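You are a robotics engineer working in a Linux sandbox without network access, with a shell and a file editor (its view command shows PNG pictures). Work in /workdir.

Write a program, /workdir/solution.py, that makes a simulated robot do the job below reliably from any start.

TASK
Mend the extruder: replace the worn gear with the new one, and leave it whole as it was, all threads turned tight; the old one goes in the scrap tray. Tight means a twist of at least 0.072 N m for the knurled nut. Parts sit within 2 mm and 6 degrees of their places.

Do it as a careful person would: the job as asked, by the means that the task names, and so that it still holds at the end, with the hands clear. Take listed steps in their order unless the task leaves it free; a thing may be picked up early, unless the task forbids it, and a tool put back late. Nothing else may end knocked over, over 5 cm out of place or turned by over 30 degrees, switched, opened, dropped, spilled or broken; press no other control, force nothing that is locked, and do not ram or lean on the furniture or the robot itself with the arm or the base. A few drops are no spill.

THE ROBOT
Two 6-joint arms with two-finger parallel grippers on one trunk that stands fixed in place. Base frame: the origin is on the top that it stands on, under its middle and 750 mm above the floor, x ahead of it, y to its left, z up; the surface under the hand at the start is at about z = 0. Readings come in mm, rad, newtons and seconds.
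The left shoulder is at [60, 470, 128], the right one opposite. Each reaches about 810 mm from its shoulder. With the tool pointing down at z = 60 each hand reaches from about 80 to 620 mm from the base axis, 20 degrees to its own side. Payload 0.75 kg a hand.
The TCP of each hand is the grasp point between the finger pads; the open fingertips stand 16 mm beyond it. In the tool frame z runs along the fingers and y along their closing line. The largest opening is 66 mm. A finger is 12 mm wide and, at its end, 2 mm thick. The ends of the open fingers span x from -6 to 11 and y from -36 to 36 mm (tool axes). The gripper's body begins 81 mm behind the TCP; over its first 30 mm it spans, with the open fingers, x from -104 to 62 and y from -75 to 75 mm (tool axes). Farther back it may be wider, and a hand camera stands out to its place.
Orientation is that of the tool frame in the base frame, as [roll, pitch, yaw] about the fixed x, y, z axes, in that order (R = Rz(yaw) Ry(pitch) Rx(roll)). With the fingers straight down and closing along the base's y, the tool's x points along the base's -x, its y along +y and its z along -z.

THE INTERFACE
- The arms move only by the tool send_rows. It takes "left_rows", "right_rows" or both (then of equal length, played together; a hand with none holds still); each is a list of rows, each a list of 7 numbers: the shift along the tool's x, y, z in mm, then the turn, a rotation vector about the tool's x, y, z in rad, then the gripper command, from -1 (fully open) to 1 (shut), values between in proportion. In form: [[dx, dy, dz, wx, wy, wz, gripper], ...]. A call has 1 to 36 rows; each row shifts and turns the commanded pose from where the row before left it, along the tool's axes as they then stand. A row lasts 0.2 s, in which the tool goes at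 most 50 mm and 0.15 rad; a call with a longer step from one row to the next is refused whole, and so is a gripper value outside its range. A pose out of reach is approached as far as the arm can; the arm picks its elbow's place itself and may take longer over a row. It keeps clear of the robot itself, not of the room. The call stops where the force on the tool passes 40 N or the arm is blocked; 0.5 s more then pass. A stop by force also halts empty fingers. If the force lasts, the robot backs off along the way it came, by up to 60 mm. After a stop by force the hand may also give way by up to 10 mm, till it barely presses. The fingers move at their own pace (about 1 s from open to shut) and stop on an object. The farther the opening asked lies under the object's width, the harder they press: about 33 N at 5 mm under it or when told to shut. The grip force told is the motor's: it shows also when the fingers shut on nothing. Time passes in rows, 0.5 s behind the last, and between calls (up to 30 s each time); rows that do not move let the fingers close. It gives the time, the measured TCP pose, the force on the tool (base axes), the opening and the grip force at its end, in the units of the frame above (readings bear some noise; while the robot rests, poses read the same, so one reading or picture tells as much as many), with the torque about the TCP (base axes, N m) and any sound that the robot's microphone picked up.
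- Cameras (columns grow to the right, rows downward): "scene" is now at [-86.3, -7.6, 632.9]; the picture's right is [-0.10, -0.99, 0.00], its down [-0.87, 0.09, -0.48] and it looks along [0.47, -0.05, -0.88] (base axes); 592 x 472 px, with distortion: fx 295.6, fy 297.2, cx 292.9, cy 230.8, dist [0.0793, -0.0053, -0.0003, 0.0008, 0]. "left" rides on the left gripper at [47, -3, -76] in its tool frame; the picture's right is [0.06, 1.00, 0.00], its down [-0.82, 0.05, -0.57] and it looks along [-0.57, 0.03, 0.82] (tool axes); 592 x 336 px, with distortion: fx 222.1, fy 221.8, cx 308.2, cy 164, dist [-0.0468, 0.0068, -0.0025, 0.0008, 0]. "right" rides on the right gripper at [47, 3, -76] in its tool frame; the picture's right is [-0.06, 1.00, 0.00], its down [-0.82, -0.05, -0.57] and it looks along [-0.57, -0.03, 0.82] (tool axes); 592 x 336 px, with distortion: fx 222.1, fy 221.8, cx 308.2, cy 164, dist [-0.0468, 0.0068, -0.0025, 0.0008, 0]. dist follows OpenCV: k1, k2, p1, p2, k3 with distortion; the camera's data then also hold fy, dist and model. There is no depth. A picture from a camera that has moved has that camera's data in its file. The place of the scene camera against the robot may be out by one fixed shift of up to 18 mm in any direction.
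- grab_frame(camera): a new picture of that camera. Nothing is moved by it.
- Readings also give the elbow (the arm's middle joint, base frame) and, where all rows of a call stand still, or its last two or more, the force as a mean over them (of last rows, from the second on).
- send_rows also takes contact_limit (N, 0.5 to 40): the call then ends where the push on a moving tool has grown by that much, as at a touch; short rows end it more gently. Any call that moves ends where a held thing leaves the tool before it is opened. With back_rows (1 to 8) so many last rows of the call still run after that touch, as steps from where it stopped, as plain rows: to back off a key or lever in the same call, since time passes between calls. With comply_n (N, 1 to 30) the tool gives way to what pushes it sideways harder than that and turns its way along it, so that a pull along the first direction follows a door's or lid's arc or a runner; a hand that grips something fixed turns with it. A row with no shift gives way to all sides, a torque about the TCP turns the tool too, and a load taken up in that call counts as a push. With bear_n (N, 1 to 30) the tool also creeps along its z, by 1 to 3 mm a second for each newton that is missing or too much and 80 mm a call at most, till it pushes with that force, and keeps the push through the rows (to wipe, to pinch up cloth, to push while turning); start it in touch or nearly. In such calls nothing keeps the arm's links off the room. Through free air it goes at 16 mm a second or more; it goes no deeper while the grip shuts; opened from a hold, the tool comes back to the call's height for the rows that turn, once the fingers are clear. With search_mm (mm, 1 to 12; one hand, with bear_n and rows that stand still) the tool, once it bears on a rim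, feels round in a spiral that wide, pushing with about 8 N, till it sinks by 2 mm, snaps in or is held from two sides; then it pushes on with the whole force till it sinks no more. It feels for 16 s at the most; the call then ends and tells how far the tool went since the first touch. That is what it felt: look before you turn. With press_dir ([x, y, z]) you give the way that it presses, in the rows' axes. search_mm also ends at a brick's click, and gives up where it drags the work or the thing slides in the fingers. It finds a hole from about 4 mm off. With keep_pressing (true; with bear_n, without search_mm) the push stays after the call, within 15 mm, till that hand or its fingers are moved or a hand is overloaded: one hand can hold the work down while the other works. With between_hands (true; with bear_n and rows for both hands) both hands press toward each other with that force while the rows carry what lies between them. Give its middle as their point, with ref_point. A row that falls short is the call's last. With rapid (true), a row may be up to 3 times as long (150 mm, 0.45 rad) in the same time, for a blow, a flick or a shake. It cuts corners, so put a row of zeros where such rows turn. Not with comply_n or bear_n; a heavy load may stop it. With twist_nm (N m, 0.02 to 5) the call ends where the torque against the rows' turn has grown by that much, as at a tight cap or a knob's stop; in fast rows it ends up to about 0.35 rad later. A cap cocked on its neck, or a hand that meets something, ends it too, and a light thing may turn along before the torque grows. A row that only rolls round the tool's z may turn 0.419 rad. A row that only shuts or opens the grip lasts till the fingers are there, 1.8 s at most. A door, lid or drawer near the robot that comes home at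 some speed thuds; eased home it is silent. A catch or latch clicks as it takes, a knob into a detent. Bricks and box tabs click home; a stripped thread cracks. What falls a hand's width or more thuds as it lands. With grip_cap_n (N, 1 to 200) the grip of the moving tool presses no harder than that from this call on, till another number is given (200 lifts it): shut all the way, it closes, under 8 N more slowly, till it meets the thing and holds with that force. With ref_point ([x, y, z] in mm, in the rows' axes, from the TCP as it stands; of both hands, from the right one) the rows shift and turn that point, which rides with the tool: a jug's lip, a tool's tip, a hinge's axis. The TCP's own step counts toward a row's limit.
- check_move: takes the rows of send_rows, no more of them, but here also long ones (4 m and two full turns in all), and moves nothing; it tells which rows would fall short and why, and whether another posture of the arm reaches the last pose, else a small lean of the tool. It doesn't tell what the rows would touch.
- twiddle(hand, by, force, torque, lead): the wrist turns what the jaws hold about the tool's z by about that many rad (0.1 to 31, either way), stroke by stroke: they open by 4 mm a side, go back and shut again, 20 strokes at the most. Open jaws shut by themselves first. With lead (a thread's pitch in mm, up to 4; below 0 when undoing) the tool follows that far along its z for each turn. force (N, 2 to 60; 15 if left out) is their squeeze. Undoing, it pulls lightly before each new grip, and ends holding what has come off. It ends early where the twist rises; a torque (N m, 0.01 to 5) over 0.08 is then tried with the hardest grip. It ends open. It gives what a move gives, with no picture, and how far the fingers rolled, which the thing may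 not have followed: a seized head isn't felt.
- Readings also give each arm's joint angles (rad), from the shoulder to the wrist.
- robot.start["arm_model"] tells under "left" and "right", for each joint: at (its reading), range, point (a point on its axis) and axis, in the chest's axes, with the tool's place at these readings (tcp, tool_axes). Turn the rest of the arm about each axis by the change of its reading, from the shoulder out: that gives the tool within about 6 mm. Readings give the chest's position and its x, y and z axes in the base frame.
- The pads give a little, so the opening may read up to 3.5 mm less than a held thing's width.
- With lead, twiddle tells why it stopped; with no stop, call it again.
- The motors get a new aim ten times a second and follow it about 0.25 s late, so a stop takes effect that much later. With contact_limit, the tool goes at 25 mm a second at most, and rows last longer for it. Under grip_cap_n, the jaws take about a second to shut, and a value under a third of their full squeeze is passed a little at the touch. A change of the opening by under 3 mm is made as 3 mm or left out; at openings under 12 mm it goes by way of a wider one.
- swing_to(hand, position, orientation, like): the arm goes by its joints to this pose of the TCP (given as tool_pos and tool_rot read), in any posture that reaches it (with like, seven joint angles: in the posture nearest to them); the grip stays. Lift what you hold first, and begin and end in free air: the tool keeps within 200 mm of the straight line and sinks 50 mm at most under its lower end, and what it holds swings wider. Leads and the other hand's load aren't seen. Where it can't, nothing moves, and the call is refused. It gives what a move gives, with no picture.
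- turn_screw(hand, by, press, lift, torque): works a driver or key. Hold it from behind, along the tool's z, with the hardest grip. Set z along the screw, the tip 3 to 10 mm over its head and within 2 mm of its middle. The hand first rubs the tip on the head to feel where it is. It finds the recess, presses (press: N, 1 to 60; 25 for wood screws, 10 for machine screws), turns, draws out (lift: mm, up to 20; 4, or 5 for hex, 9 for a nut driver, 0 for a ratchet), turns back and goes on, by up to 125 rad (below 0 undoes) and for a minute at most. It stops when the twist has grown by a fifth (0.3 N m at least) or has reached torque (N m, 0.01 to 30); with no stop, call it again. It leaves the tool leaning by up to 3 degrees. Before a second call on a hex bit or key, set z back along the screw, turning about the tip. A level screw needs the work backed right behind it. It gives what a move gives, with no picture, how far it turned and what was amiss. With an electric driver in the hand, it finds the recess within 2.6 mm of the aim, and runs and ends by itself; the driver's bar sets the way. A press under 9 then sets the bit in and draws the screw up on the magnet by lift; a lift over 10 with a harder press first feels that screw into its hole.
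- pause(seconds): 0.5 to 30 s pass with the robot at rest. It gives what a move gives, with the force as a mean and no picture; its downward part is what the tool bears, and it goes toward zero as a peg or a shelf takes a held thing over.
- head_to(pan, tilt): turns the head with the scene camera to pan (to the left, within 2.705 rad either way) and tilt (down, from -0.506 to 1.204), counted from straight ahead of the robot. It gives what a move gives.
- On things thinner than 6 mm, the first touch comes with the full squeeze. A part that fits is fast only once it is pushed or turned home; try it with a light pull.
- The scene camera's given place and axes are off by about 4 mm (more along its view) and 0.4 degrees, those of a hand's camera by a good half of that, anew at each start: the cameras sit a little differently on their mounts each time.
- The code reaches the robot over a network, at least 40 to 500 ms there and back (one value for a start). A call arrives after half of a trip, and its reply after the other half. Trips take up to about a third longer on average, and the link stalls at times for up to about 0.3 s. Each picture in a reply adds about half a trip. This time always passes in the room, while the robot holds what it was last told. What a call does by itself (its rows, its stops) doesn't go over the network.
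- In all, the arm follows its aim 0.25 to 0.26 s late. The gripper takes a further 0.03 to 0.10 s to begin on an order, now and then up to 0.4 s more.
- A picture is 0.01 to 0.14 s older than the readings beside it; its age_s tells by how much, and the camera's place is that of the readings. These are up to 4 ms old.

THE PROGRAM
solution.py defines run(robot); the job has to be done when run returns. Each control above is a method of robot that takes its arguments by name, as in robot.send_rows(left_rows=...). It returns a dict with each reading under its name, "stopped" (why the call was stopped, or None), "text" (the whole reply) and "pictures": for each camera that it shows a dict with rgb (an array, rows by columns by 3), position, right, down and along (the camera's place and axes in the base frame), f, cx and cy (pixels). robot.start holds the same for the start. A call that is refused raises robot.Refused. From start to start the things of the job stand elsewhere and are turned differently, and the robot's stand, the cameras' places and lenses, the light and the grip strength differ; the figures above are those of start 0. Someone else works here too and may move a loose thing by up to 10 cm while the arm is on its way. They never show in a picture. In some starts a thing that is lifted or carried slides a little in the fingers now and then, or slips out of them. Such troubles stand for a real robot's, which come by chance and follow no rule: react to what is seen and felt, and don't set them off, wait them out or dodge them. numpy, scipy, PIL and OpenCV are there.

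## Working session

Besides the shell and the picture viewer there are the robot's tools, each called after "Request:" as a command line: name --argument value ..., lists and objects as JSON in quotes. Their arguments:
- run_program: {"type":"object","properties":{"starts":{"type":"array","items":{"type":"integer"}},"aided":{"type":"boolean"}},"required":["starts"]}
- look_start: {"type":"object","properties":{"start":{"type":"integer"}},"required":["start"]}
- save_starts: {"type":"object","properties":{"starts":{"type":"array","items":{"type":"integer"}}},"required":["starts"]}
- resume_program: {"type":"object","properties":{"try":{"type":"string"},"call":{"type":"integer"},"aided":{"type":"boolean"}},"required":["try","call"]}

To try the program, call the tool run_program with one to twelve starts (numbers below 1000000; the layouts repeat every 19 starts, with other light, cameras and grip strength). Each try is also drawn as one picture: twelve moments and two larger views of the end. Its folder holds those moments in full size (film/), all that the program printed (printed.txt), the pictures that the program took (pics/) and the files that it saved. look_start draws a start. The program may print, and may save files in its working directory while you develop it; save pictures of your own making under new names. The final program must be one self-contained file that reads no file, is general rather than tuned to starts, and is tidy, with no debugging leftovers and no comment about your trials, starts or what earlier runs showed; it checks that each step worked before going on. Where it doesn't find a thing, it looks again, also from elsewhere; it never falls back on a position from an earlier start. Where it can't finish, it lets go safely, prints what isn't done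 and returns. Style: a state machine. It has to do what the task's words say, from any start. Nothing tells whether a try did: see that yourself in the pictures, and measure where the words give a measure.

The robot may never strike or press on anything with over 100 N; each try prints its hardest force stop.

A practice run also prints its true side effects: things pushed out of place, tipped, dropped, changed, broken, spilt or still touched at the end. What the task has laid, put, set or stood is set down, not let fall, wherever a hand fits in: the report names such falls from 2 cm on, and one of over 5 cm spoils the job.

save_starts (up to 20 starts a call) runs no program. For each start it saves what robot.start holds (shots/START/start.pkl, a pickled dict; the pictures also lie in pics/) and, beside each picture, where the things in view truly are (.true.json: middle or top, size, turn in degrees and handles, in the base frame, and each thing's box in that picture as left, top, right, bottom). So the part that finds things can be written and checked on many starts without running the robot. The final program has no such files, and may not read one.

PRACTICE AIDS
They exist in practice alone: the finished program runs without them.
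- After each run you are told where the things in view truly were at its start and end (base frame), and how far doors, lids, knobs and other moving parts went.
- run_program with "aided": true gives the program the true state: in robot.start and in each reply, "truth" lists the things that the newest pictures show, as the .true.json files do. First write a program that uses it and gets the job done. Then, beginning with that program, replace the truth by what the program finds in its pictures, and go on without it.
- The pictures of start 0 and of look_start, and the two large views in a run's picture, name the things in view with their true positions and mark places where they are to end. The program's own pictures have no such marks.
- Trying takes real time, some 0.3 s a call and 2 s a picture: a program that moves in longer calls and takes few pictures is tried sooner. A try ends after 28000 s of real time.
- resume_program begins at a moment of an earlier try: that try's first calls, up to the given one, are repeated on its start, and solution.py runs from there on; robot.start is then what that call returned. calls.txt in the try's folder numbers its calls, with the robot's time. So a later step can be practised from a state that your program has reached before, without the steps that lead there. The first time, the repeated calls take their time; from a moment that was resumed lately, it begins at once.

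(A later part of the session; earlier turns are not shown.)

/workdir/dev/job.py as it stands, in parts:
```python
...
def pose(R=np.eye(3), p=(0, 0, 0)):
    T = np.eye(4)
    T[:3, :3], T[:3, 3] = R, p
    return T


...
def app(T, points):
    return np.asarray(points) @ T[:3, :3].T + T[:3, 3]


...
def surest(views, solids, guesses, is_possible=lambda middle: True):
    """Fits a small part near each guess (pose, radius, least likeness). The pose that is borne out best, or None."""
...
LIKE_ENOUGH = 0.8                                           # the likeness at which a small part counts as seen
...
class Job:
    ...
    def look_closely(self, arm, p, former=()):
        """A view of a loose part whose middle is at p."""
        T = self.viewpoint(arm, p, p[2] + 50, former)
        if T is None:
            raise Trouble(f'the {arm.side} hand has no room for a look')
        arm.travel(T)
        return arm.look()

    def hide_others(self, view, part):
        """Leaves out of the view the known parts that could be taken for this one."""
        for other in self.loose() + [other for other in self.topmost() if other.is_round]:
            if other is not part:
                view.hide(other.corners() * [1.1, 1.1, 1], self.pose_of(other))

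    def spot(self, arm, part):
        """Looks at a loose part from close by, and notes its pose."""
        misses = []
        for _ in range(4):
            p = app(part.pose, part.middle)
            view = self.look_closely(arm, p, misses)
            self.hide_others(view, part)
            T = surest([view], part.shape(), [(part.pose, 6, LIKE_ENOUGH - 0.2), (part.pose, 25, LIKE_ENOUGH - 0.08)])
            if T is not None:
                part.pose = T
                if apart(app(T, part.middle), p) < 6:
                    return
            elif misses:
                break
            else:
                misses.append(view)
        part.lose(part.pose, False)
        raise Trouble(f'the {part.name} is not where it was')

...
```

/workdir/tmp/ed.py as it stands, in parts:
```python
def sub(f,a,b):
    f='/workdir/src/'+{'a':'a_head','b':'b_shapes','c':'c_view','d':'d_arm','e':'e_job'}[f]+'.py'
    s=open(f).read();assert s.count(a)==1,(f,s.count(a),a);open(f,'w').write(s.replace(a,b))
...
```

```bash
cd /workdir; sed -n 720,1077p src/e_job.py
```

```text
    def release_post(self):
        self.left.back_off(20)
        self.left.go(hand([170, 50, 170], self.holding[1]))
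        self.holding = None

    def pull_off(self, yaw):
        """Pulls the worn gear off its shaft: steadily, and if the pads slip first, with ever sharper tugs."""
        arm, gear = self.right, self.worn
        self.grasp(gear, yaw)
        arm.sounds = ''
        for _ in range(10):
            if not arm.glide(1, 1, 30) or 'pop' in arm.sounds or arm.force[2] > -LIGHT:
                break
        is_free = 'pop' in arm.sounds or arm.force[2] > -LIGHT
        arm.relax()
        if is_free and self.draw_off(gear, 2 * LIGHT if 'pop' in arm.sounds else LIGHT):
            return
        for length in (60, 110, 145):
            self.keep_down()
            self.grasp(gear, yaw, 6)
            try:
                arm.tug(length, 55)
            except Slipped:
                if 'pop' in arm.sounds:
                    raise
            else:
                gear.mounted = False
                return
        raise Trouble('the worn gear does not come off')

    # ---- nuts

    def stroke(self, nut, sense, force, longest=np.inf, **options):
        """Turns the nut by one stroke of the wrist (sense 1 is clockwise), and keeps hold.

        With the hardest grip the hand also bears down, so that the extruder does not turn along.
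        Returns the angle, or None if the twist among the options ended the stroke.
        """
        arm = self.right
        low, span = arm.sweep(self.at_seat(nut, 0)[:3, 3])
        start, span = low + span * (sense > 0), min(span, longest)

        def grip(up=0.0, heading=start):
            return self.at_seat(nut, heading - yaw_of(self.frame), nut.lift + up)

        arm.open(STROKE_GAP)
        here = arm.aimed()
        if apart(here[:3, 3], grip()[:3, 3]) < 5 and here[2, 3] < grip(6)[2, 3]:
            self.inspect(lambda: grip(3, yaw_of(here)))
            arm.settle(grip(3, yaw_of(here)), 1.5)
            arm.roll(arm.unwound(arm.aimed()) - start)
        else:
            self.inspect(lambda: grip(28))
            arm.settle(grip(14), 1.2)
        arm.settle(grip(), 0.7, 5)
        arm.shut(nut.width, force)
        if force == HARD:
            arm.load(STEADYING)
        is_stopped = arm.roll(sense * span, **options)
        if arm.push.any():
            arm.load(np.zeros(3))
        if is_stopped:
            return None
        nut.lift = float(np.clip(nut.lift - sense * span * THREAD_PITCH / (2 * np.pi), 0, THREAD_LENGTH))
        return span

    def holds_twist(self, nut):
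        """Turns the seated nut on with the hardest grip. True if it has stood the twist twice."""
        for twist in TIGHT_TWISTS:
            if all(self.stroke(nut, 1, HARD, 1.5, pace=0.06, twist_nm=twist) is None for _ in range(2)):
                return True
        return False

    # ---- states

    def stand_clear(self):
        for arm in self.arms:
            T = arm.aimed()
            arm.go(hand([min(T[0, 3] - 50, 230), T[1, 3], max(T[2, 3], 200)], yaw_of(T)))
            self.stand_back(arm)

    def locate(self):
        self.set_frame(self.find_large('extruder', self.extruder_shapes(), 70, 500, 3500))
        self.first_view = self.first_view or self.bench_view()

    def measure(self):
        guess = self.frame
        self.stand_back(self.left)
        self.set_frame(self.survey(self.right, self.extruder_shape(), guess, 80))
        self.first_yaw = yaw_of(self.frame)
        self.scene_error += (guess - self.frame)[:3, 3] * [1, 1, 0]

    def measure_tray(self):
        guess = self.find_large('scrap tray', [SCRAP_SHAPE], 15, 5000, 14000)
        self.stand_back(self.right)
        self.scrap = self.survey(self.left, SCRAP_SHAPE, guess, 20)

    def search(self):
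        part = self.missing()[0]
        if part.place is not None and apart(part.place, self.frame[:3, 3]) < 50:
            self.stand_back(self.left)
            self.right.open(WIDEST)
            lift = self.lift_seen(part)
            if lift is not None:
                return part.mount(lift)
        for arm in self.arms:
            arm.open(WIDEST)
        for p in self.likely_places(part):
            arm = self.arm_for(p)
            lookout = self.viewpoint(arm, p, CRUISE)
            if lookout is None:
                continue
            arm.travel(lookout)
            view = arm.look()
            T = self.recognise([view], part, self.leads(view, part, p), LIKE_ENOUGH - 0.1)
            if T is not None:
                self.identify(part, T, arm)
                if part.pose is not None:
                    return
                self.dead_ends.append(app(T, part.middle))
                if part.place is None:
                    return part.lose(T, False)
        self.dead_ends, part.is_upset = [], True
        raise Trouble(f'the {part.name} is nowhere to be seen')

    def rescue(self):
        """Stands a part that lies awkwardly on a free place, or brings it nearer to standing."""
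        part = self.awkward()[0]
        arm = self.arm_for(part.pose[:3, 3])
        self.stand_both_back()
        places = self.free_places(part, self.roomy_side(), [arm])
        self.pick_up(arm, part)
        self.put_down(arm, places)

    def put_away(self):
        for arm in self.arms:
            part = arm.part
            if part:
                part.is_upset = True
                self.stand_both_back()
                self.put_down(arm, self.free_places(part, self.roomy_side(), [arm]))

    def take_off_nut(self):
        arm, nut = self.right, next(nut for nut in self.nuts if nut.mounted)
        self.stand_both_back()
        places = self.free_places(nut, self.frame[:3, 3], [arm])
        turns = nut.lift / THREAD_PITCH
        while turns < 2 * THREAD_LENGTH / THREAD_PITCH:
            turns += self.stroke(nut, -1, SOFT if turns else HARD) / (2 * np.pi)
            if turns > THREAD_LENGTH / THREAD_PITCH + 0.5:
                arm.back_off(STROKE_GAP)
                self.grasp(nut, self.best_yaw(nut))
                if self.draw_off(nut):
                    return self.put_down(arm, places)
        raise Trouble('a nut does not come off')

    def take_off_cover(self):
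        self.stand_both_back()
        places = self.free_places(self.cover, self.frame[:3, 3], [self.right])
        angle = self.plan_hold(np.radians(np.arange(-90, 91, 7.5)))[0]
        self.grasp(self.cover, max(self.cover.yaws, key=lambda yaw: self.swivel_room(yaw, angle)))
        if angle:
            self.swivel(angle)
        if not self.draw_off(self.cover):
            raise Trouble('the cover does not come off')
        self.put_down(self.right, places)

    def take_off_gear(self):
        arm, gear = self.right, self.worn
        self.stand_back(self.left)
        self.inspect(lambda: self.at_seat(gear, self.best_yaw(gear), 55))
        self.stand_back(arm)
        places = self.free_places(gear, np.array([190, 0]), self.arms)
        _, stud, heading, yaw = self.plan_hold([0.0])
        self.hold_down(stud, heading)
        self.pull_off(yaw)
        self.release_post()
        self.stand_back(self.left)
        self.put_down(arm, places)

    def scrap_gear(self):
        self.fetch(self.left, self.worn)
        self.sight_tray()
        self.put_down(self.left, [app(self.scrap, [0, 0, TRAY_FLOOR]) - [back, 0, 0] for back in range(0, 29, 7)])

    def fit_gear(self):
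        arm, gear = self.right, self.new
        self.fetch(arm, gear)
        arm.sounds = ''
        self.slide_on(gear, self.best_yaw(gear) + yaw_of(hand([0, 0, 0], 0) @ arm.hold))
        arm.back_off(gear.width + 10)

    def press_gear(self):
        gear = self.new
        try:
            self.press(gear, 37)
        finally:
            if 'snap' in self.right.sounds:
                gear.lift, gear.tight = 0.0, True
        if not gear.tight:
            raise Trouble('the new gear does not click home')

    def fit_cover(self):
        arm, cover = self.right, self.cover
        angle = wrap(self.first_yaw + DRAG - yaw_of(self.frame))
        self.fetch(arm, cover, room_later=lambda yaw: self.swivel_room(yaw, angle))
        self.slide_on(cover, 0.0)
        if abs(angle) > 2 * DRAG:
            self.swivel(angle)
        arm.back_off(cover.width + 10)

    def press_cover(self):
        self.right.sounds = ''
        self.press(self.cover, 14)
        self.cover.lift = 0.0
        self.take_stock()

    def fit_nut(self):
        arm, nut = self.right, next(nut for nut in self.nuts if not nut.mounted)
        self.fetch(arm, nut)
        low, span = arm.sweep(self.at_seat(nut, 0)[:3, 3])
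        self.slide_on(nut, low + span - yaw_of(self.frame) + yaw_of(hand([0, 0, 0], 0) @ arm.hold))
        nut.lift = THREAD_LENGTH
        arm.roll(span, grip_cap_n=SOFT)
        arm.relax()
        arm.open(STROKE_GAP)

    def screw_down(self):
        arm, nut = self.right, next(nut for nut in self.nuts if nut.mounted and not nut.tight)
        turns = 0
        while turns < 2 * THREAD_LENGTH / THREAD_PITCH:
            force, pace = (SOFT, 0.4) if nut.lift > 1.5 else (FIRM, 0.16)
            angle = self.stroke(nut, 1, force, pace=pace, twist_nm=SEATED_TWIST)
            turns += (angle or np.pi) / (2 * np.pi)
            if angle is None and self.holds_twist(nut):
                arm.load(STEADYING)
                arm.roll(NIP, 0.06)
                nut.lift, nut.tight = 0.0, True
                return arm.back_off(STROKE_GAP)
        raise Trouble('a nut does not get tight')

    def take_stock(self):
        """Makes sure that the topmost parts are on the extruder, and sees how high they sit."""
        self.right.open(WIDEST)
        for part in self.topmost():
            if part is self.new and part.tight:
                continue
            lift = self.lift_seen(part)
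            if lift is None:
                part.lose(self.pose_of(part))
            elif lift > 2 or not part.tight:
                part.mount(lift)
                part.tight = False

    def check(self):
        self.take_stock()
        self.stand_back(self.right)
        self.sight_tray()
        self.left.open(WIDEST)
        self.spot(self.left, self.worn)
        self.stand_back(self.left)
        self.checked = all(nut.tight for nut in self.nuts) and self.is_scrapped()

    def free_hands(self):
        """Lets go of all that is fast, and lifts both hands clear."""
        for arm in self.arms:
            part = arm.part
            if arm.has_lost_part():
                arm.part = None
                part.lose(arm.tool() @ arm.hold)
            if arm is self.left and self.holding:
                self.release_post()
            elif arm.tool()[2, 3] < CRUISE and (not arm.part or part.mounted):
                arm.back_off(max(arm.gap, 20) + 8 if arm.command == 1 else arm.gap)
            else:
                arm.relax()
                arm.travel(hand([*arm.aimed()[:2, 3], max(arm.aimed()[2, 3], CRUISE)], yaw_of(arm.aimed())))

    def recover(self):
        self.free_hands()
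        for arm in self.arms:
            self.stand_back(arm)
            with suppress(self.robot.Refused):
                arm.realign()
        if self.right.surveyed:
            try:
                self.inspect(lambda: self.right.facing(app(self.frame, [0, 0, CRUISE + 25])))
            except Trouble:
                self.locate()
            self.put_away()
            if not self.missing():
                self.stand_back(self.left)
                self.take_stock()
        else:
            self.frame = None

    def give_up(self):
        for action in (self.free_hands, self.put_away):
            with suppress(*self.mishaps):
                action()
        for arm in self.arms:
            if arm.part:
                with suppress(*self.mishaps):
                    arm.glide(-250, 3)
                with suppress(*self.mishaps):
                    arm.back_off(arm.gap + 12)
            with suppress(*self.mishaps):
                self.stand_back(arm)
        goals = {'the worn gear is not in the scrap tray': self.scrap is not None and self.is_scrapped(),
                 'the new gear is not home': self.new.tight,
                 'the cover is not back on': self.new.mounted and self.cover.mounted,
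                 'the nuts are not both tight': all(nut.tight for nut in self.nuts),
                 'the last check is not passed': self.checked}
        print('Not done:', '; '.join(goal for goal, is_met in goals.items() if not is_met))

    # ---- the state machine

    def next_state(self):
        """The first step that is still to be done, or None."""
        nuts_on = [nut for nut in self.nuts if nut.mounted]
        steps = ((self.locate, lambda: self.frame is None),
                 (self.measure, lambda: not self.right.surveyed),
                 (self.measure_tray, lambda: self.scrap is None),
                 (self.search, self.missing),
                 (self.rescue, self.awkward),
                 (self.take_off_nut, lambda: self.worn.mounted and nuts_on),
                 (self.take_off_cover, lambda: self.worn.mounted and self.cover.mounted),
                 (self.take_off_gear, lambda: self.worn.mounted),
                 (self.scrap_gear, lambda: not self.is_scrapped()),
                 (self.fit_gear, lambda: not self.new.mounted),
                 (self.press_gear, lambda: not self.new.tight),
                 (self.fit_cover, lambda: not self.cover.mounted),
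                 (self.press_cover, lambda: self.cover.lift and not nuts_on),
                 (self.screw_down, lambda: any(not nut.tight for nut in nuts_on)),
                 (self.fit_nut, lambda: len(nuts_on) < len(self.nuts)),
                 (self.check, lambda: not self.checked))
        return next((state for state, is_due in steps if is_due()), None)

    def step(self, state):
        """Runs a state. Returns the next one, or None when the job has ended."""
        name = state.__name__
        self.visits[name] += 1
        if self.visits[name] > MOST_VISITS or self.troubles[name] >= MOST_TROUBLES:
            return self.give_up()
        try:
            state()
        except self.mishaps as trouble:
            print(f'Trouble in {name}: {trouble}')
            self.troubles[name] += 1
            return self.recover
        return self.next_state()


def run(robot):
    job = Job(robot)
    state = job.stand_clear
    while state:
        state = job.step(state)
```

```bash
cd /workdir; cp -r src tmp/src_v11; cd tmp; python3 - <<'EOF'
from ed import *
sub('e','''        """Looks at a loose part from close by, and notes its pose."""
        misses = []
        for _ in range(4):
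            p = app(part.pose, part.middle)
            view = self.look_closely(arm, p, misses)
            self.hide_others(view, part)
            T = surest([view], part.shape(), [(part.pose, 6, LIKE_ENOUGH - 0.2), (part.pose, 25, LIKE_ENOUGH - 0.08)])
            if T is not None:
''','''        """Looks at a loose part from close by, and notes its pose. Two views that agree may each be less sure."""
        shape, misses = part.shape(), []
        for _ in range(4):
            p = app(part.pose, part.middle)
            view = self.look_closely(arm, p, misses)
            self.hide_others(view, part)
            T = surest([view], shape, [(part.pose, 6, LIKE_ENOUGH - 0.2), (part.pose, 25, LIKE_ENOUGH - 0.08)])
            if T is None and misses:
                T = surest([view, *misses], shape, [(part.pose, 25, LIKE_ENOUGH - 0.23)])
            if T is not None:
''')
EOF
cd /workdir; sh dev/build.sh; python3 tmp/smoke.py; cp dev/job.py solution.py; cp solution.py tmp/solution_059.py; cat src/d_arm.py
```

```text
undefined set()
attrs set()
unused {'__init__', 'run'}
long lines []
# ---------------------------------------------------------------- the arms

JOINTS = [0, 1, 3, 4, 5, 6]                         # the six that move, among the seven readings
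STIFFNESS = np.array([47, 265, 227, 45, 80, 10.4])      # N m / rad
TRAIL = np.array([4.5, 9, 8.5, 2.5, 2.5, 5]) / 1000     # how far friction holds each joint back, 320 mm out
WRIST_RANGE = 2.95
EASY_JOINTS = np.array([[-2.9, -1.6, 0.4, -1.3, 0.5, -2.8], [2.9, 1.05, 2.8, 1.3, 2.0, 2.8]])
NEAREST, REACH = 200, 560                           # from the shoulder's axis, with the fingers down
STRETCH = 595                                       # from the shoulder to the wrist
MAST = np.array([15, 0])
WRIST = np.array([0, 0, -200])
PAD = np.array([0, 0, 11])                          # where the fingertips hold, in the tool frame
HARD, FIRM, SOFT = 200, 20, 12                      # caps on the grip, N
LIGHT, BLOCKED = 7, 18                              # force readings that tell a touch, and an obstacle, from friction
WIDEST = 66
ALL_ROUND = np.arange(24) * np.pi / 12
LEANS = np.radians([-30, 0, 38])                    # how the hand can lean with its fingertips on the bench
MOST_ROWS = 36
REST = 3                                            # rows after which the joints have stopped creeping
CRUISE = 135                                        # a TCP height at which a held part clears the extruder
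CARRY = 62                                          # and one at which it clears the trays and the loose parts
LANE = 170                                          # how far ahead a hand can turn between the mast and the back row

# A finger's outline as its hand's camera sees it, from the root over the tip; y counts from the pad.
FINGER = np.array([[17.87, 24.7, -34.5], [8.6, 0.23, 16], [-1.37, -0.1, 15.07], [-27.15, 7.1, -54.2]])
FINGER_HULL = np.array([[9.5, -1, 18], [-4, -1, 18], [-31, -1, -60], [20, -1, -55], [9.5, 3, 18], [20, 40, -55]])
BOTH_FINGERS = np.vstack([(FINGER_HULL + [0, 8, 0]) * [1, side, 1] for side in (1, -1)])

# The gripper's body is a cross of rail, bracket and camera: its corners in the tool frame.
BODY = np.array([[-104, -20, -81], [-104, 20, -81], [-30, 75, -81], [30, 75, -81], [62, 20, -65], [62, -20, -65],
                 [30, -75, -81], [-30, -75, -81]])


def hand_hulls(narrow, wide):
    """The space that the hand takes as it comes with a wide gap and shuts to a narrow one, in the tool frame."""
    sections = (16, (-1.5, 9), 2.5), (-55, (-28, 21), 35), (-150, (-28, 21), 35)
    finger = np.array([[x, y, z] for z, ends, thickness in sections for x in ends
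                       for y in (narrow / 2, wide / 2 + thickness)])
    return [Hull(finger), Hull(finger * [1, -1, 1]), Hull(np.vstack([BODY, BODY - [0, 0, 100]]))]


def back_limit(y, z):
    """How far ahead the air is free: the leaflet on the right leans away, the equipment beside it stands upright."""
    return BACK_ROW + np.clip(0.58 * (z - 85), 0, 30 + 3 * max(-50 - y, 0))


def hand(p, heading):
    """The tool pointing down at p, with its camera looking along the heading."""
    return pose(turn([0, 0, heading]) @ np.diag([-1.0, 1, -1]), p)


def leaning(p, heading, lean):
    """The tool with its fingertips at p, swung up from pointing down toward the heading."""
    T = hand([0, 0, 0], heading) @ pose(turn([0, -lean, 0]))
    return pose(T[:3, :3], p - app(T, PAD + [3.6, 0, 0]))


class Chain:
    """The kinematics of an arm."""

    def __init__(self, model, chest):
        self.zero = np.array(model['at'])[JOINTS]
        self.points = np.array(model['point'])[JOINTS] + chest
        self.axes = unit(np.array(model['axis'])[JOINTS])
        self.home = pose(turn(rotvec(np.array(model['tool_axes']).T)), np.array(model['tcp']) + chest)

    def links(self, q):
        T, points, axes = np.eye(4), [], []
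        for point, axis, R in zip(self.points, self.axes, turn(self.axes * (q - self.zero)[:, None])):
            points.append(app(T, point))
            axes.append(T[:3, :3] @ axis)
            T = T @ pose(R, point - R @ point)
        return T @ self.home, np.array(points), np.array(axes)

    def tool(self, q):
        return self.links(q)[0]

    def solve(self, target, q):
        for _ in range(40):
            T, points, axes = self.links(q)
            error = np.r_[target[:3, 3] - T[:3, 3], 200 * rotvec(target[:3, :3] @ T[:3, :3].T)]
            if np.abs(error).max() < 1e-3:
                return q
            J = np.c_[np.cross(axes, T[:3, 3] - points), 200 * axes].T
            step = np.linalg.solve(J.T @ J + np.eye(6), J.T @ error)
            q = q + step * min(1, 0.5 / np.abs(step).max())
        raise Trouble('a pose is out of reach')


class Arm:
    """An arm with its hand and camera.

    The true joint angles are the readings plus offset, which a survey finds. The joints are soft:
    each order leads the aim by the droop, by the friction and by what a wanted push takes.
    """

    def __init__(self, robot, side):
        self.robot, self.side = robot, side
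        self.sign = 1 if side == 'left' else -1
        self.chain = Chain(robot.start['arm_model'][side], robot.start['chest position'])
        self.shoulder = self.chain.points[1]
        self.posts = {'mast': (MAST, 32, np.inf), 'foot': (self.shoulder, 80, np.inf)}
        self.offset, self.droop = np.zeros(6), np.zeros(6)
        mount = turn(np.radians([-26.89, -28.51, 90.23]))
        if side == 'left':
            mount = np.diag([1, -1, 1]) @ mount @ np.diag([-1, 1, 1])
        self.eye = pose(mount, [47, -2.8 * self.sign, -76.1])
        self.balance, self.surveyed = None, False
        self.command, self.part, self.hold, self.sounds = -1.0, None, None, ''
        self.other = None
        self.start_anew(robot.start)

    def start_anew(self, reply):
        """At the start and after any stop, an arm aims at the place where it is."""
        self.read(reply)
        self.aim, self.sent, self.push = self.q, self.q, np.zeros(3)

    def read(self, reply):
        def value(name):
            return reply[f'{self.side}_{name}']

        reading = pose(Rotation.from_euler('xyz', value('tool_rot')).as_matrix(), value('tool_pos'))
        self.q = self.chain.solve(reading, np.array(value('joint angles'))[JOINTS])
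        self.gap, self.force = value('finger_gap'), np.array(value('contact_force'))
        self.sounds += str(reply.get('heard') or '')

    def tool(self):
        return self.chain.tool(self.q + self.offset)

    def aimed(self):
        return self.chain.tool(self.aim + self.offset)

    # ---- room

    def bearing(self, p):
        return np.arctan2(p[1] - self.shoulder[1], p[0] - self.shoulder[0])

    def unwound(self, T):
        """The tool's heading, counted on from the one at which the wrist is in the middle of its range."""
        middle = self.bearing(T[:3, 3])
        return middle + wrap(yaw_of(T) - middle)

    def reaches(self, p):
        return NEAREST < apart(p, self.shoulder) < REACH

    def room(self, T, snug=False):
        """How far the hand and the forearm stay from the back row and the posts, and the wrist from its stops.

        A snug pose may come close to the extruder; the caller checks that against its true shape.
        """
        def clearance(outline, post):
            return -cv2.pointPolygonTest(np.float32(outline)[:, :2].copy(), (float(post[0]), float(post[1])), True)

        corners, wrist = app(T, BODY), app(T, WRIST)
        if np.linalg.norm(wrist - self.shoulder) > STRETCH:
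            return -100
        back = min(back_limit(y, z) - x for x, y, z in (*corners, wrist + [45, 0, 0]))
        posts = [clearance(corners, post) - radius for name, (post, radius, height) in self.posts.items()
                 if corners[:, 2].min() < height and not (snug and name == 'extruder')]
        forearm = clearance([T[:3, 3], wrist, self.shoulder, wrist], MAST) - 65
        stops = 300 * (WRIST_RANGE - abs(self.unwound(T) - self.bearing(T[:3, 3])))
        return min(back, forearm, stops, *posts)

    def slack(self, T):
        """How far the joints stay from their ends and from stretching out in a leaning pose, as mm at the hand."""
        if T[2, 2] < -0.98:
            return np.inf
        bearing = self.bearing(T[:3, 3])
        waist, wrist = -self.sign * np.array([bearing, bearing - self.unwound(T)])
        try:
            q = self.chain.solve(T, np.array([waist, 0.3, 1.5, 0, 1.3, wrist]))
        except Trouble:
            return -np.inf
        return 200 * np.minimum(q - EASY_JOINTS[0], EASY_JOINTS[1] - q).min()

    def ease(self, T, snug=False):
        room = self.room(T, snug)
        return room if room < 0 else min(room, self.slack(T))

    def winding(self, T):
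        return abs(self.unwound(T) - self.unwound(self.aimed()))

    def merit(self, T):
        """The best tool pose is one with ample room that takes little turning."""
        return min(self.ease(T), 35) - 2 * self.winding(T)

    def best(self, poses):
        return max(poses, key=self.merit)

    def facing(self, p):
        """The tool pointing down at p, in the best heading."""
        return self.best([hand(p, heading) for heading in ALL_ROUND])

    def sweep(self, p, longest=22):
        """The lowest heading and the length of the longest stroke at p that has room."""
        middle = self.bearing(p)
        headings = middle + np.arange(-11, 12) * np.pi / 12.5
        rooms = np.array([min(self.room(hand(p, heading)), 25) for heading in headings])

        def merit(ends):
            first, last = ends
            return rooms[first:last + 1].min() + 1.5 * (last - first) - 0.05 * abs(first + last - 22)

        spans = [(first, first + steps) for steps in range(6, longest + 1) for first in range(len(headings) - steps)]
        first, last = max(spans, key=merit)
        return headings[first], headings[last] - headings[first]

    # ---- moves

    def send(self, rows, order, **options):
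        """Plays rows that lead to the joint order. True if a twist that was asked for has ended them."""
        rows = [[float(value) for value in row] for row in rows]
        reply = self.robot.send_rows(**{f'{self.side}_rows': rows}, **options)
        self.read(reply)
        self.sent, self.command, stop = order, rows[-1][6], reply['stopped']
        if 'out of reach' in reply['text'] and np.abs(self.q - order).max() > 0.08:
            stop = 'it fell short'
        if stop:
            reply = self.robot.pause(seconds=1)
            self.start_anew(reply)
            self.other.start_anew(reply)
            if 'force' in stop:
                self.droop = np.zeros(6)
        if self.has_lost_part():
            raise Slipped(f'the {self.part.name} has slipped out')
        if stop and not ('twist_nm' in options and 'torque grew' in stop):
            raise Trouble(f'the {self.side} arm was stopped: {stop}')
        return bool(stop)

    def realign(self):
        """Gives the last order anew as a pose, since rows that fall a little short are dropped without a word."""
        T, before = self.chain.tool(self.sent), self.q
        angles = Rotation.from_matrix(T[:3, :3]).as_euler('xyz')
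        self.read(self.robot.swing_to(hand=self.side, position=T[:3, 3].tolist(), orientation=angles.tolist(),
                                      like=np.insert(self.q, 2, 0).tolist()))
        self.droop = self.droop + self.q - before

    def has_lost_part(self):
        return self.part is not None and self.gap < self.part.width - 8

    def order(self, aim, way, lead=1):
        """The joint order that brings the joints to aim, each from the side that way tells."""
        T, points, axes = self.chain.links(aim + self.offset)
        trail = TRAIL * [1, apart(points[4], self.shoulder) / 320, 1, 1, 1, 1]
        torques = np.cross(axes, app(T, PAD) - points) @ self.push / 1000
        return aim - self.droop + lead * trail * np.clip(way / 0.001, -1, 1) + torques / STIFFNESS

    def obey(self, orders):
        """Sends joint orders, with as many rows for each as its step takes."""
        steps = [self.sent]
        for order in orders:
            step = inv(self.chain.tool(steps[-1])) @ self.chain.tool(order)
            count = int(max(np.linalg.norm(step[:3, 3]) / 45, np.linalg.norm(rotvec(step[:3, :3])) / 0.14,
                            np.abs(order - steps[-1]).max() / 0.3)) + 1
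            steps += list(np.linspace(steps[-1], order, count + 1)[1:])
        for first in range(0, len(steps) - 1, MOST_ROWS):
            batch = steps[first:first + MOST_ROWS + 1]
            poses = [self.chain.tool(q) for q in batch]
            moves = [inv(a) @ b for a, b in zip(poses, poses[1:])]
            self.send([[*D[:3, 3], *rotvec(D[:3, :3]), self.command] for D in moves], batch[-1])

    def play(self, aims, rest=0):
        orders = [self.order(b, b - a) for a, b in zip([self.aim, *aims], aims)]
        self.aim = aims[-1]
        self.obey(orders + orders[-1:] * rest)

    def poses(self, start, target, pace):
        """Tool poses on the straight way, with the heading turned the way that the wrist can go."""
        a, b = self.unwound(start), self.unwound(target)
        lean = turn([0, 0, -a]) @ start[:3, :3]
        tip = rotvec(turn([0, 0, -b]) @ target[:3, :3] @ lean.T)
        way = target[:3, 3] - start[:3, 3]
        count = int(np.ceil(max(np.linalg.norm(way) / pace, np.hypot(b - a, np.linalg.norm(tip)) / 0.12, 1)))
        return [pose(turn([0, 0, a + f * (b - a)]) @ turn(f * tip) @ lean, start[:3, 3] + f * way)
                for f in np.arange(1, count + 1) / count]

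    def drawn_in(self, T):
        """T, moved level toward the shoulder as far as it takes to keep the elbow bent."""
        x, y, z = app(T, WRIST) - self.shoulder
        excess = max(np.hypot(x, y) - np.sqrt((STRETCH + 5) ** 2 - z ** 2), 0)
        return pose(p=-excess * unit(np.array([x, y, 0]))) @ T

    def line(self, *targets, pace=30):
        """The joint aims that lead straight to each target in turn."""
        start, q, aims = self.aimed(), self.aim + self.offset, []
        for target in targets:
            for T in self.poses(start, target, pace):
                q = self.chain.solve(self.drawn_in(T), q)
                aims.append(q - self.offset)
            start = target
        return aims

    def route(self, target):
        """The joint aims that lead to the target over everything on the bench. A part is carried gently and low."""
        start, pace = self.aimed(), 15 if self.part else 30
        if apart(start[:3, 3], target[:3, 3]) < 15 and self.winding(target) < 0.2:
            return self.line(target, pace=pace)
        is_low = self.part is not None and max(start[2, 2], target[2, 2]) < -0.98

        def aloft(T):
            p, along = T[:3, 3], T[:3, 2]
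            if is_low:
                z = np.clip(CRUISE - 3 * (apart(p, self.posts['extruder'][0]) - 85), CARRY, CRUISE)
                return hand([*p[:2], z], yaw_of(T))
            return hand(p + along * max(CRUISE - p[2], 0) / min(along[2], -0.7), yaw_of(T))

        up, over = aloft(start), aloft(target)
        lane = [hand([LANE, np.clip(T[1, 3], -250, 250), T[2, 3]], yaw_of(T)) for T in (up, over)]
        ways = [[aloft(T) for a, b in zip(way, way[1:]) for T in self.poses(a, b, 0.99 * pace)]
                for way in ([up, over], [up, *lane, over])]
        return self.line(up, *max(ways, key=lambda way: min(10, *map(self.room, way))), target, pace=pace)

    def go(self, *targets, pace=30):
        self.play(self.line(*targets, pace=pace))

    def travel(self, target):
        self.play(self.route(target))

    def rise(self, z):
        T = self.aimed()
        self.go(shift(z=max(z - T[2, 3], 0)) @ T, pace=15)

    def settle(self, target, within=0.5, pace=10):
        """Brings the fingertips to within so many mm of the target, as a rule. They must be free."""
        droop, lead, miss = self.droop, np.ones(6), np.zeros(6)
        self.play(self.line(target, pace=pace), REST)
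        for attempt in range(14):
            error = app(self.tool(), PAD) - app(target, PAD)
            if np.linalg.norm(self.force) > BLOCKED or np.abs(self.droop - droop).max() > 0.06:
                break
            self.droop = self.droop + (self.q - self.aim) * (0.4 if attempt else 0.8)
            if np.hypot(*error[:2]) < within * (1 + attempt / 10) and abs(error[2]) < 2 * within:
                return
            has_overshot = np.sign(miss) * (self.aim - self.q) < -0.003
            miss, lead = self.aim - self.q, lead * (1 - 0.3 * has_overshot)
            self.obey([self.order(self.aim, miss / 2, lead)] * REST)
        if np.linalg.norm(error) > 2 + 2 * within or np.linalg.norm(self.force) > BLOCKED:
            self.droop = droop
            raise Trouble(f'the {self.side} hand does not get to its place')

    def glide(self, dz, step=2.0, limit=LIGHT):
        """Goes up or down step by step. False if it meets the limit (N) on the way."""
        count = int(np.ceil(abs(dz) / step))
        for _ in range(count):
            self.go(shift(z=dz / count) @ self.aimed(), pace=1.5)
            if -np.sign(dz) * self.force[2] > limit:
                return False
        return True

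    def load(self, push):
        """Changes gently to the orders that make the fingertips press with this force."""
        count, self.push = int(np.linalg.norm(push - self.push) / 4) + 1, np.array(push, float)
        self.obey(np.linspace(self.sent, self.order(self.aim, np.zeros(6)), count + 1)[1:])

    def bear(self, force):
        """Makes the fingertips press with this force from where they are."""
        self.aim = self.q
        self.load(force)
        for _ in range(4):
            if np.linalg.norm(force + self.force) > 2.5:
                self.load(self.push + [0.2, 0.2, 0.5] * (force + self.force))

    def relax(self):
        """Takes the strain off the hand where it is."""
        self.aim = self.q
        self.load(np.zeros(3))

    def tug(self, length, rise):
        """A short sharp pull along the fingers, which ends so far up."""
        order, self.aim = (self.chain.solve(self.chain.tool(q) @ shift(z=-rise), q) for q in (self.sent, self.aim))
        self.send([[0, 0, -length, 0, 0, 0, 1], [0, 0, length - rise, 0, 0, 0, 1]], order, rapid=True)

    def roll(self, angle, pace=0.4, **options):
        """Turns the tool about its axis, clockwise from above."""
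        count = int(np.clip(np.ceil(abs(angle) / pace), 1, MOST_ROWS))
        change = np.array([0, 0, 0, 0, 0, angle])
        order = self.chain.solve(self.chain.tool(self.sent) @ upright([0, 0, 0], angle), self.sent + change)
        self.aim = self.aim + change
        return self.send([[0, 0, 0, 0, 0, angle / count, self.command]] * count, order, **options)

    def back_off(self, gap):
        """Opens the fingers to the gap, and draws them back along their length."""
        self.relax()
        self.open(gap)
        self.go(self.aimed() @ shift(z=-15), pace=5)
        self.go(self.aimed() @ shift(z=-35), pace=15)

    # ---- fingers

    def open(self, gap):
        self.part = None
        self.send([[0, 0, 0, 0, 0, 0, np.clip(1 - 2 * gap / WIDEST, -1, 1)]], self.sent)

    def shut(self, width, force=HARD):
        self.send([[0, 0, 0, 0, 0, 0, 1]], self.sent, grip_cap_n=force)
        if self.gap > width + 0.5:
            self.read(self.robot.pause(seconds=1))
        if not width - 4.5 < self.gap < width + 2:
            raise Trouble(f'the fingers shut to {self.gap:.1f} mm, not {width:.0f} mm')

    # ---- camera

    def look(self):
        self.read(self.robot.pause(seconds=0.5))
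        picture = self.robot.grab_frame(camera=self.side)['pictures'][self.side]
        view = View(picture, self.tool() @ self.eye, self.balance)
        view.q, view.gap = self.q, self.gap
        for side in (1, -1):
            view.hide((FINGER_HULL + [0, self.gap / 2, 0]) * [1, side, 1], self.tool())
        return view

    def hide_in(self, view):
        """Leaves the arm out of another camera's view."""
        T, points, _ = self.chain.links(self.q + self.offset)
        cube = 45 * (2 * np.array(list(np.ndindex(2, 2, 2))) - 1)
        view.hide(np.vstack([BODY * [1.3, 1.3, 1], BODY * [1.3, 1.3, 2], cube * [0.5, 1.1, 0.6]]), T)
        for a, b in zip(points[1:], points[2:]):
            view.hide(np.vstack([a + cube, b + cube]), np.eye(4))

    def fit_eye(self, views):
        """Finds how the camera sits on the hand from the fingers' outlines."""
        def outline(gap):
            spans = np.linspace(0.35, 0.96, 30), np.linspace(0.25, 0.75, 8), np.linspace(0.03, 0.85, 40)
            edges = [((a + f[:, None] * (b - a) + [0, gap / 2, 0]) * [1, side, 1],
                      np.tile(unit(b - a) * [side, 1, side], (len(f), 1)))
                     for side in (1, -1) for a, b, f in zip(FINGER, FINGER[1:], spans)]
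            return (np.vstack(column) for column in zip(*edges))

        def pixels(view, P, x):
            return view.project(P, view.camera @ inv(nudged(self.eye, x, np.zeros(3))))

        x = np.zeros(6)
        for reach in (12, 10, 8, 6, 4, 3, 2, 2):
            sets, weights = [], []
            for view in views:
                P, along = outline(view.gap)
                at = pixels(view, P, x)
                normals = unit(pixels(view, P + 0.1 * along, x) - at)[:, ::-1] * [1, -1]
                seen, strength = view.edges_near(at, normals, np.tile(TINTS['bore'], (len(P), 1)), reach)
                sets.append((view, P, seen, normals))
                weights.append((strength > 0.9) * 0.45 / len(views))

            def residuals(x):
                return np.concatenate([((pixels(view, P, x) - seen) * n).sum(1) for view, P, seen, n in sets])

            x = robust_fit(residuals, x, np.concatenate(weights), np.array([0.005] * 3 + [3, 3, 2.5]), reach)
        self.eye = nudged(self.eye, x, np.zeros(3))

    def fit_offsets(self, sightings, top, yaw):
        """Finds the joints' offsets from (view, pose) pairs of one thing that stands at this yaw. Returns its pose."""
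        seen = [(view.q, inv(view.camera) @ T) for view, T in sightings]

        def unknowns(x):
            return upright(x[6:9], x[9]), nudged(self.eye, x[10:], np.zeros(3))

        def residuals(x):
            T, eye = unknowns(x)
            errors = [inv(M) @ inv(self.chain.tool(q + x[:6]) @ eye) @ T for q, M in seen]
            misfit = [np.r_[(app(D, top) - top) / [0.3, 0.3, 0.5], rotvec(D[:3, :3]) / 0.004] for D in errors]
            return np.r_[np.ravel(misfit), x[:6] / np.radians([2, 0.7, 0.7, 4, 4, 4]), x[8] / 0.2,
                         wrap(x[9] - yaw) / 0.01, x[10:13] / 0.002, x[13:] / 0.25]

        last = sightings[-1][1]
        start = np.r_[self.offset, last[:2, 3], 0, yaw_of(last), np.zeros(6)]
        result = least_squares(residuals, start, x_scale='jac', loss='soft_l1')
        if np.median(np.abs(result.fun)) > 1.5:
            raise Trouble(f'the views of the {self.side} hand do not agree')
        self.offset, self.surveyed = result.x[:6], True
        T, self.eye = unknowns(result.x)
        return T
```

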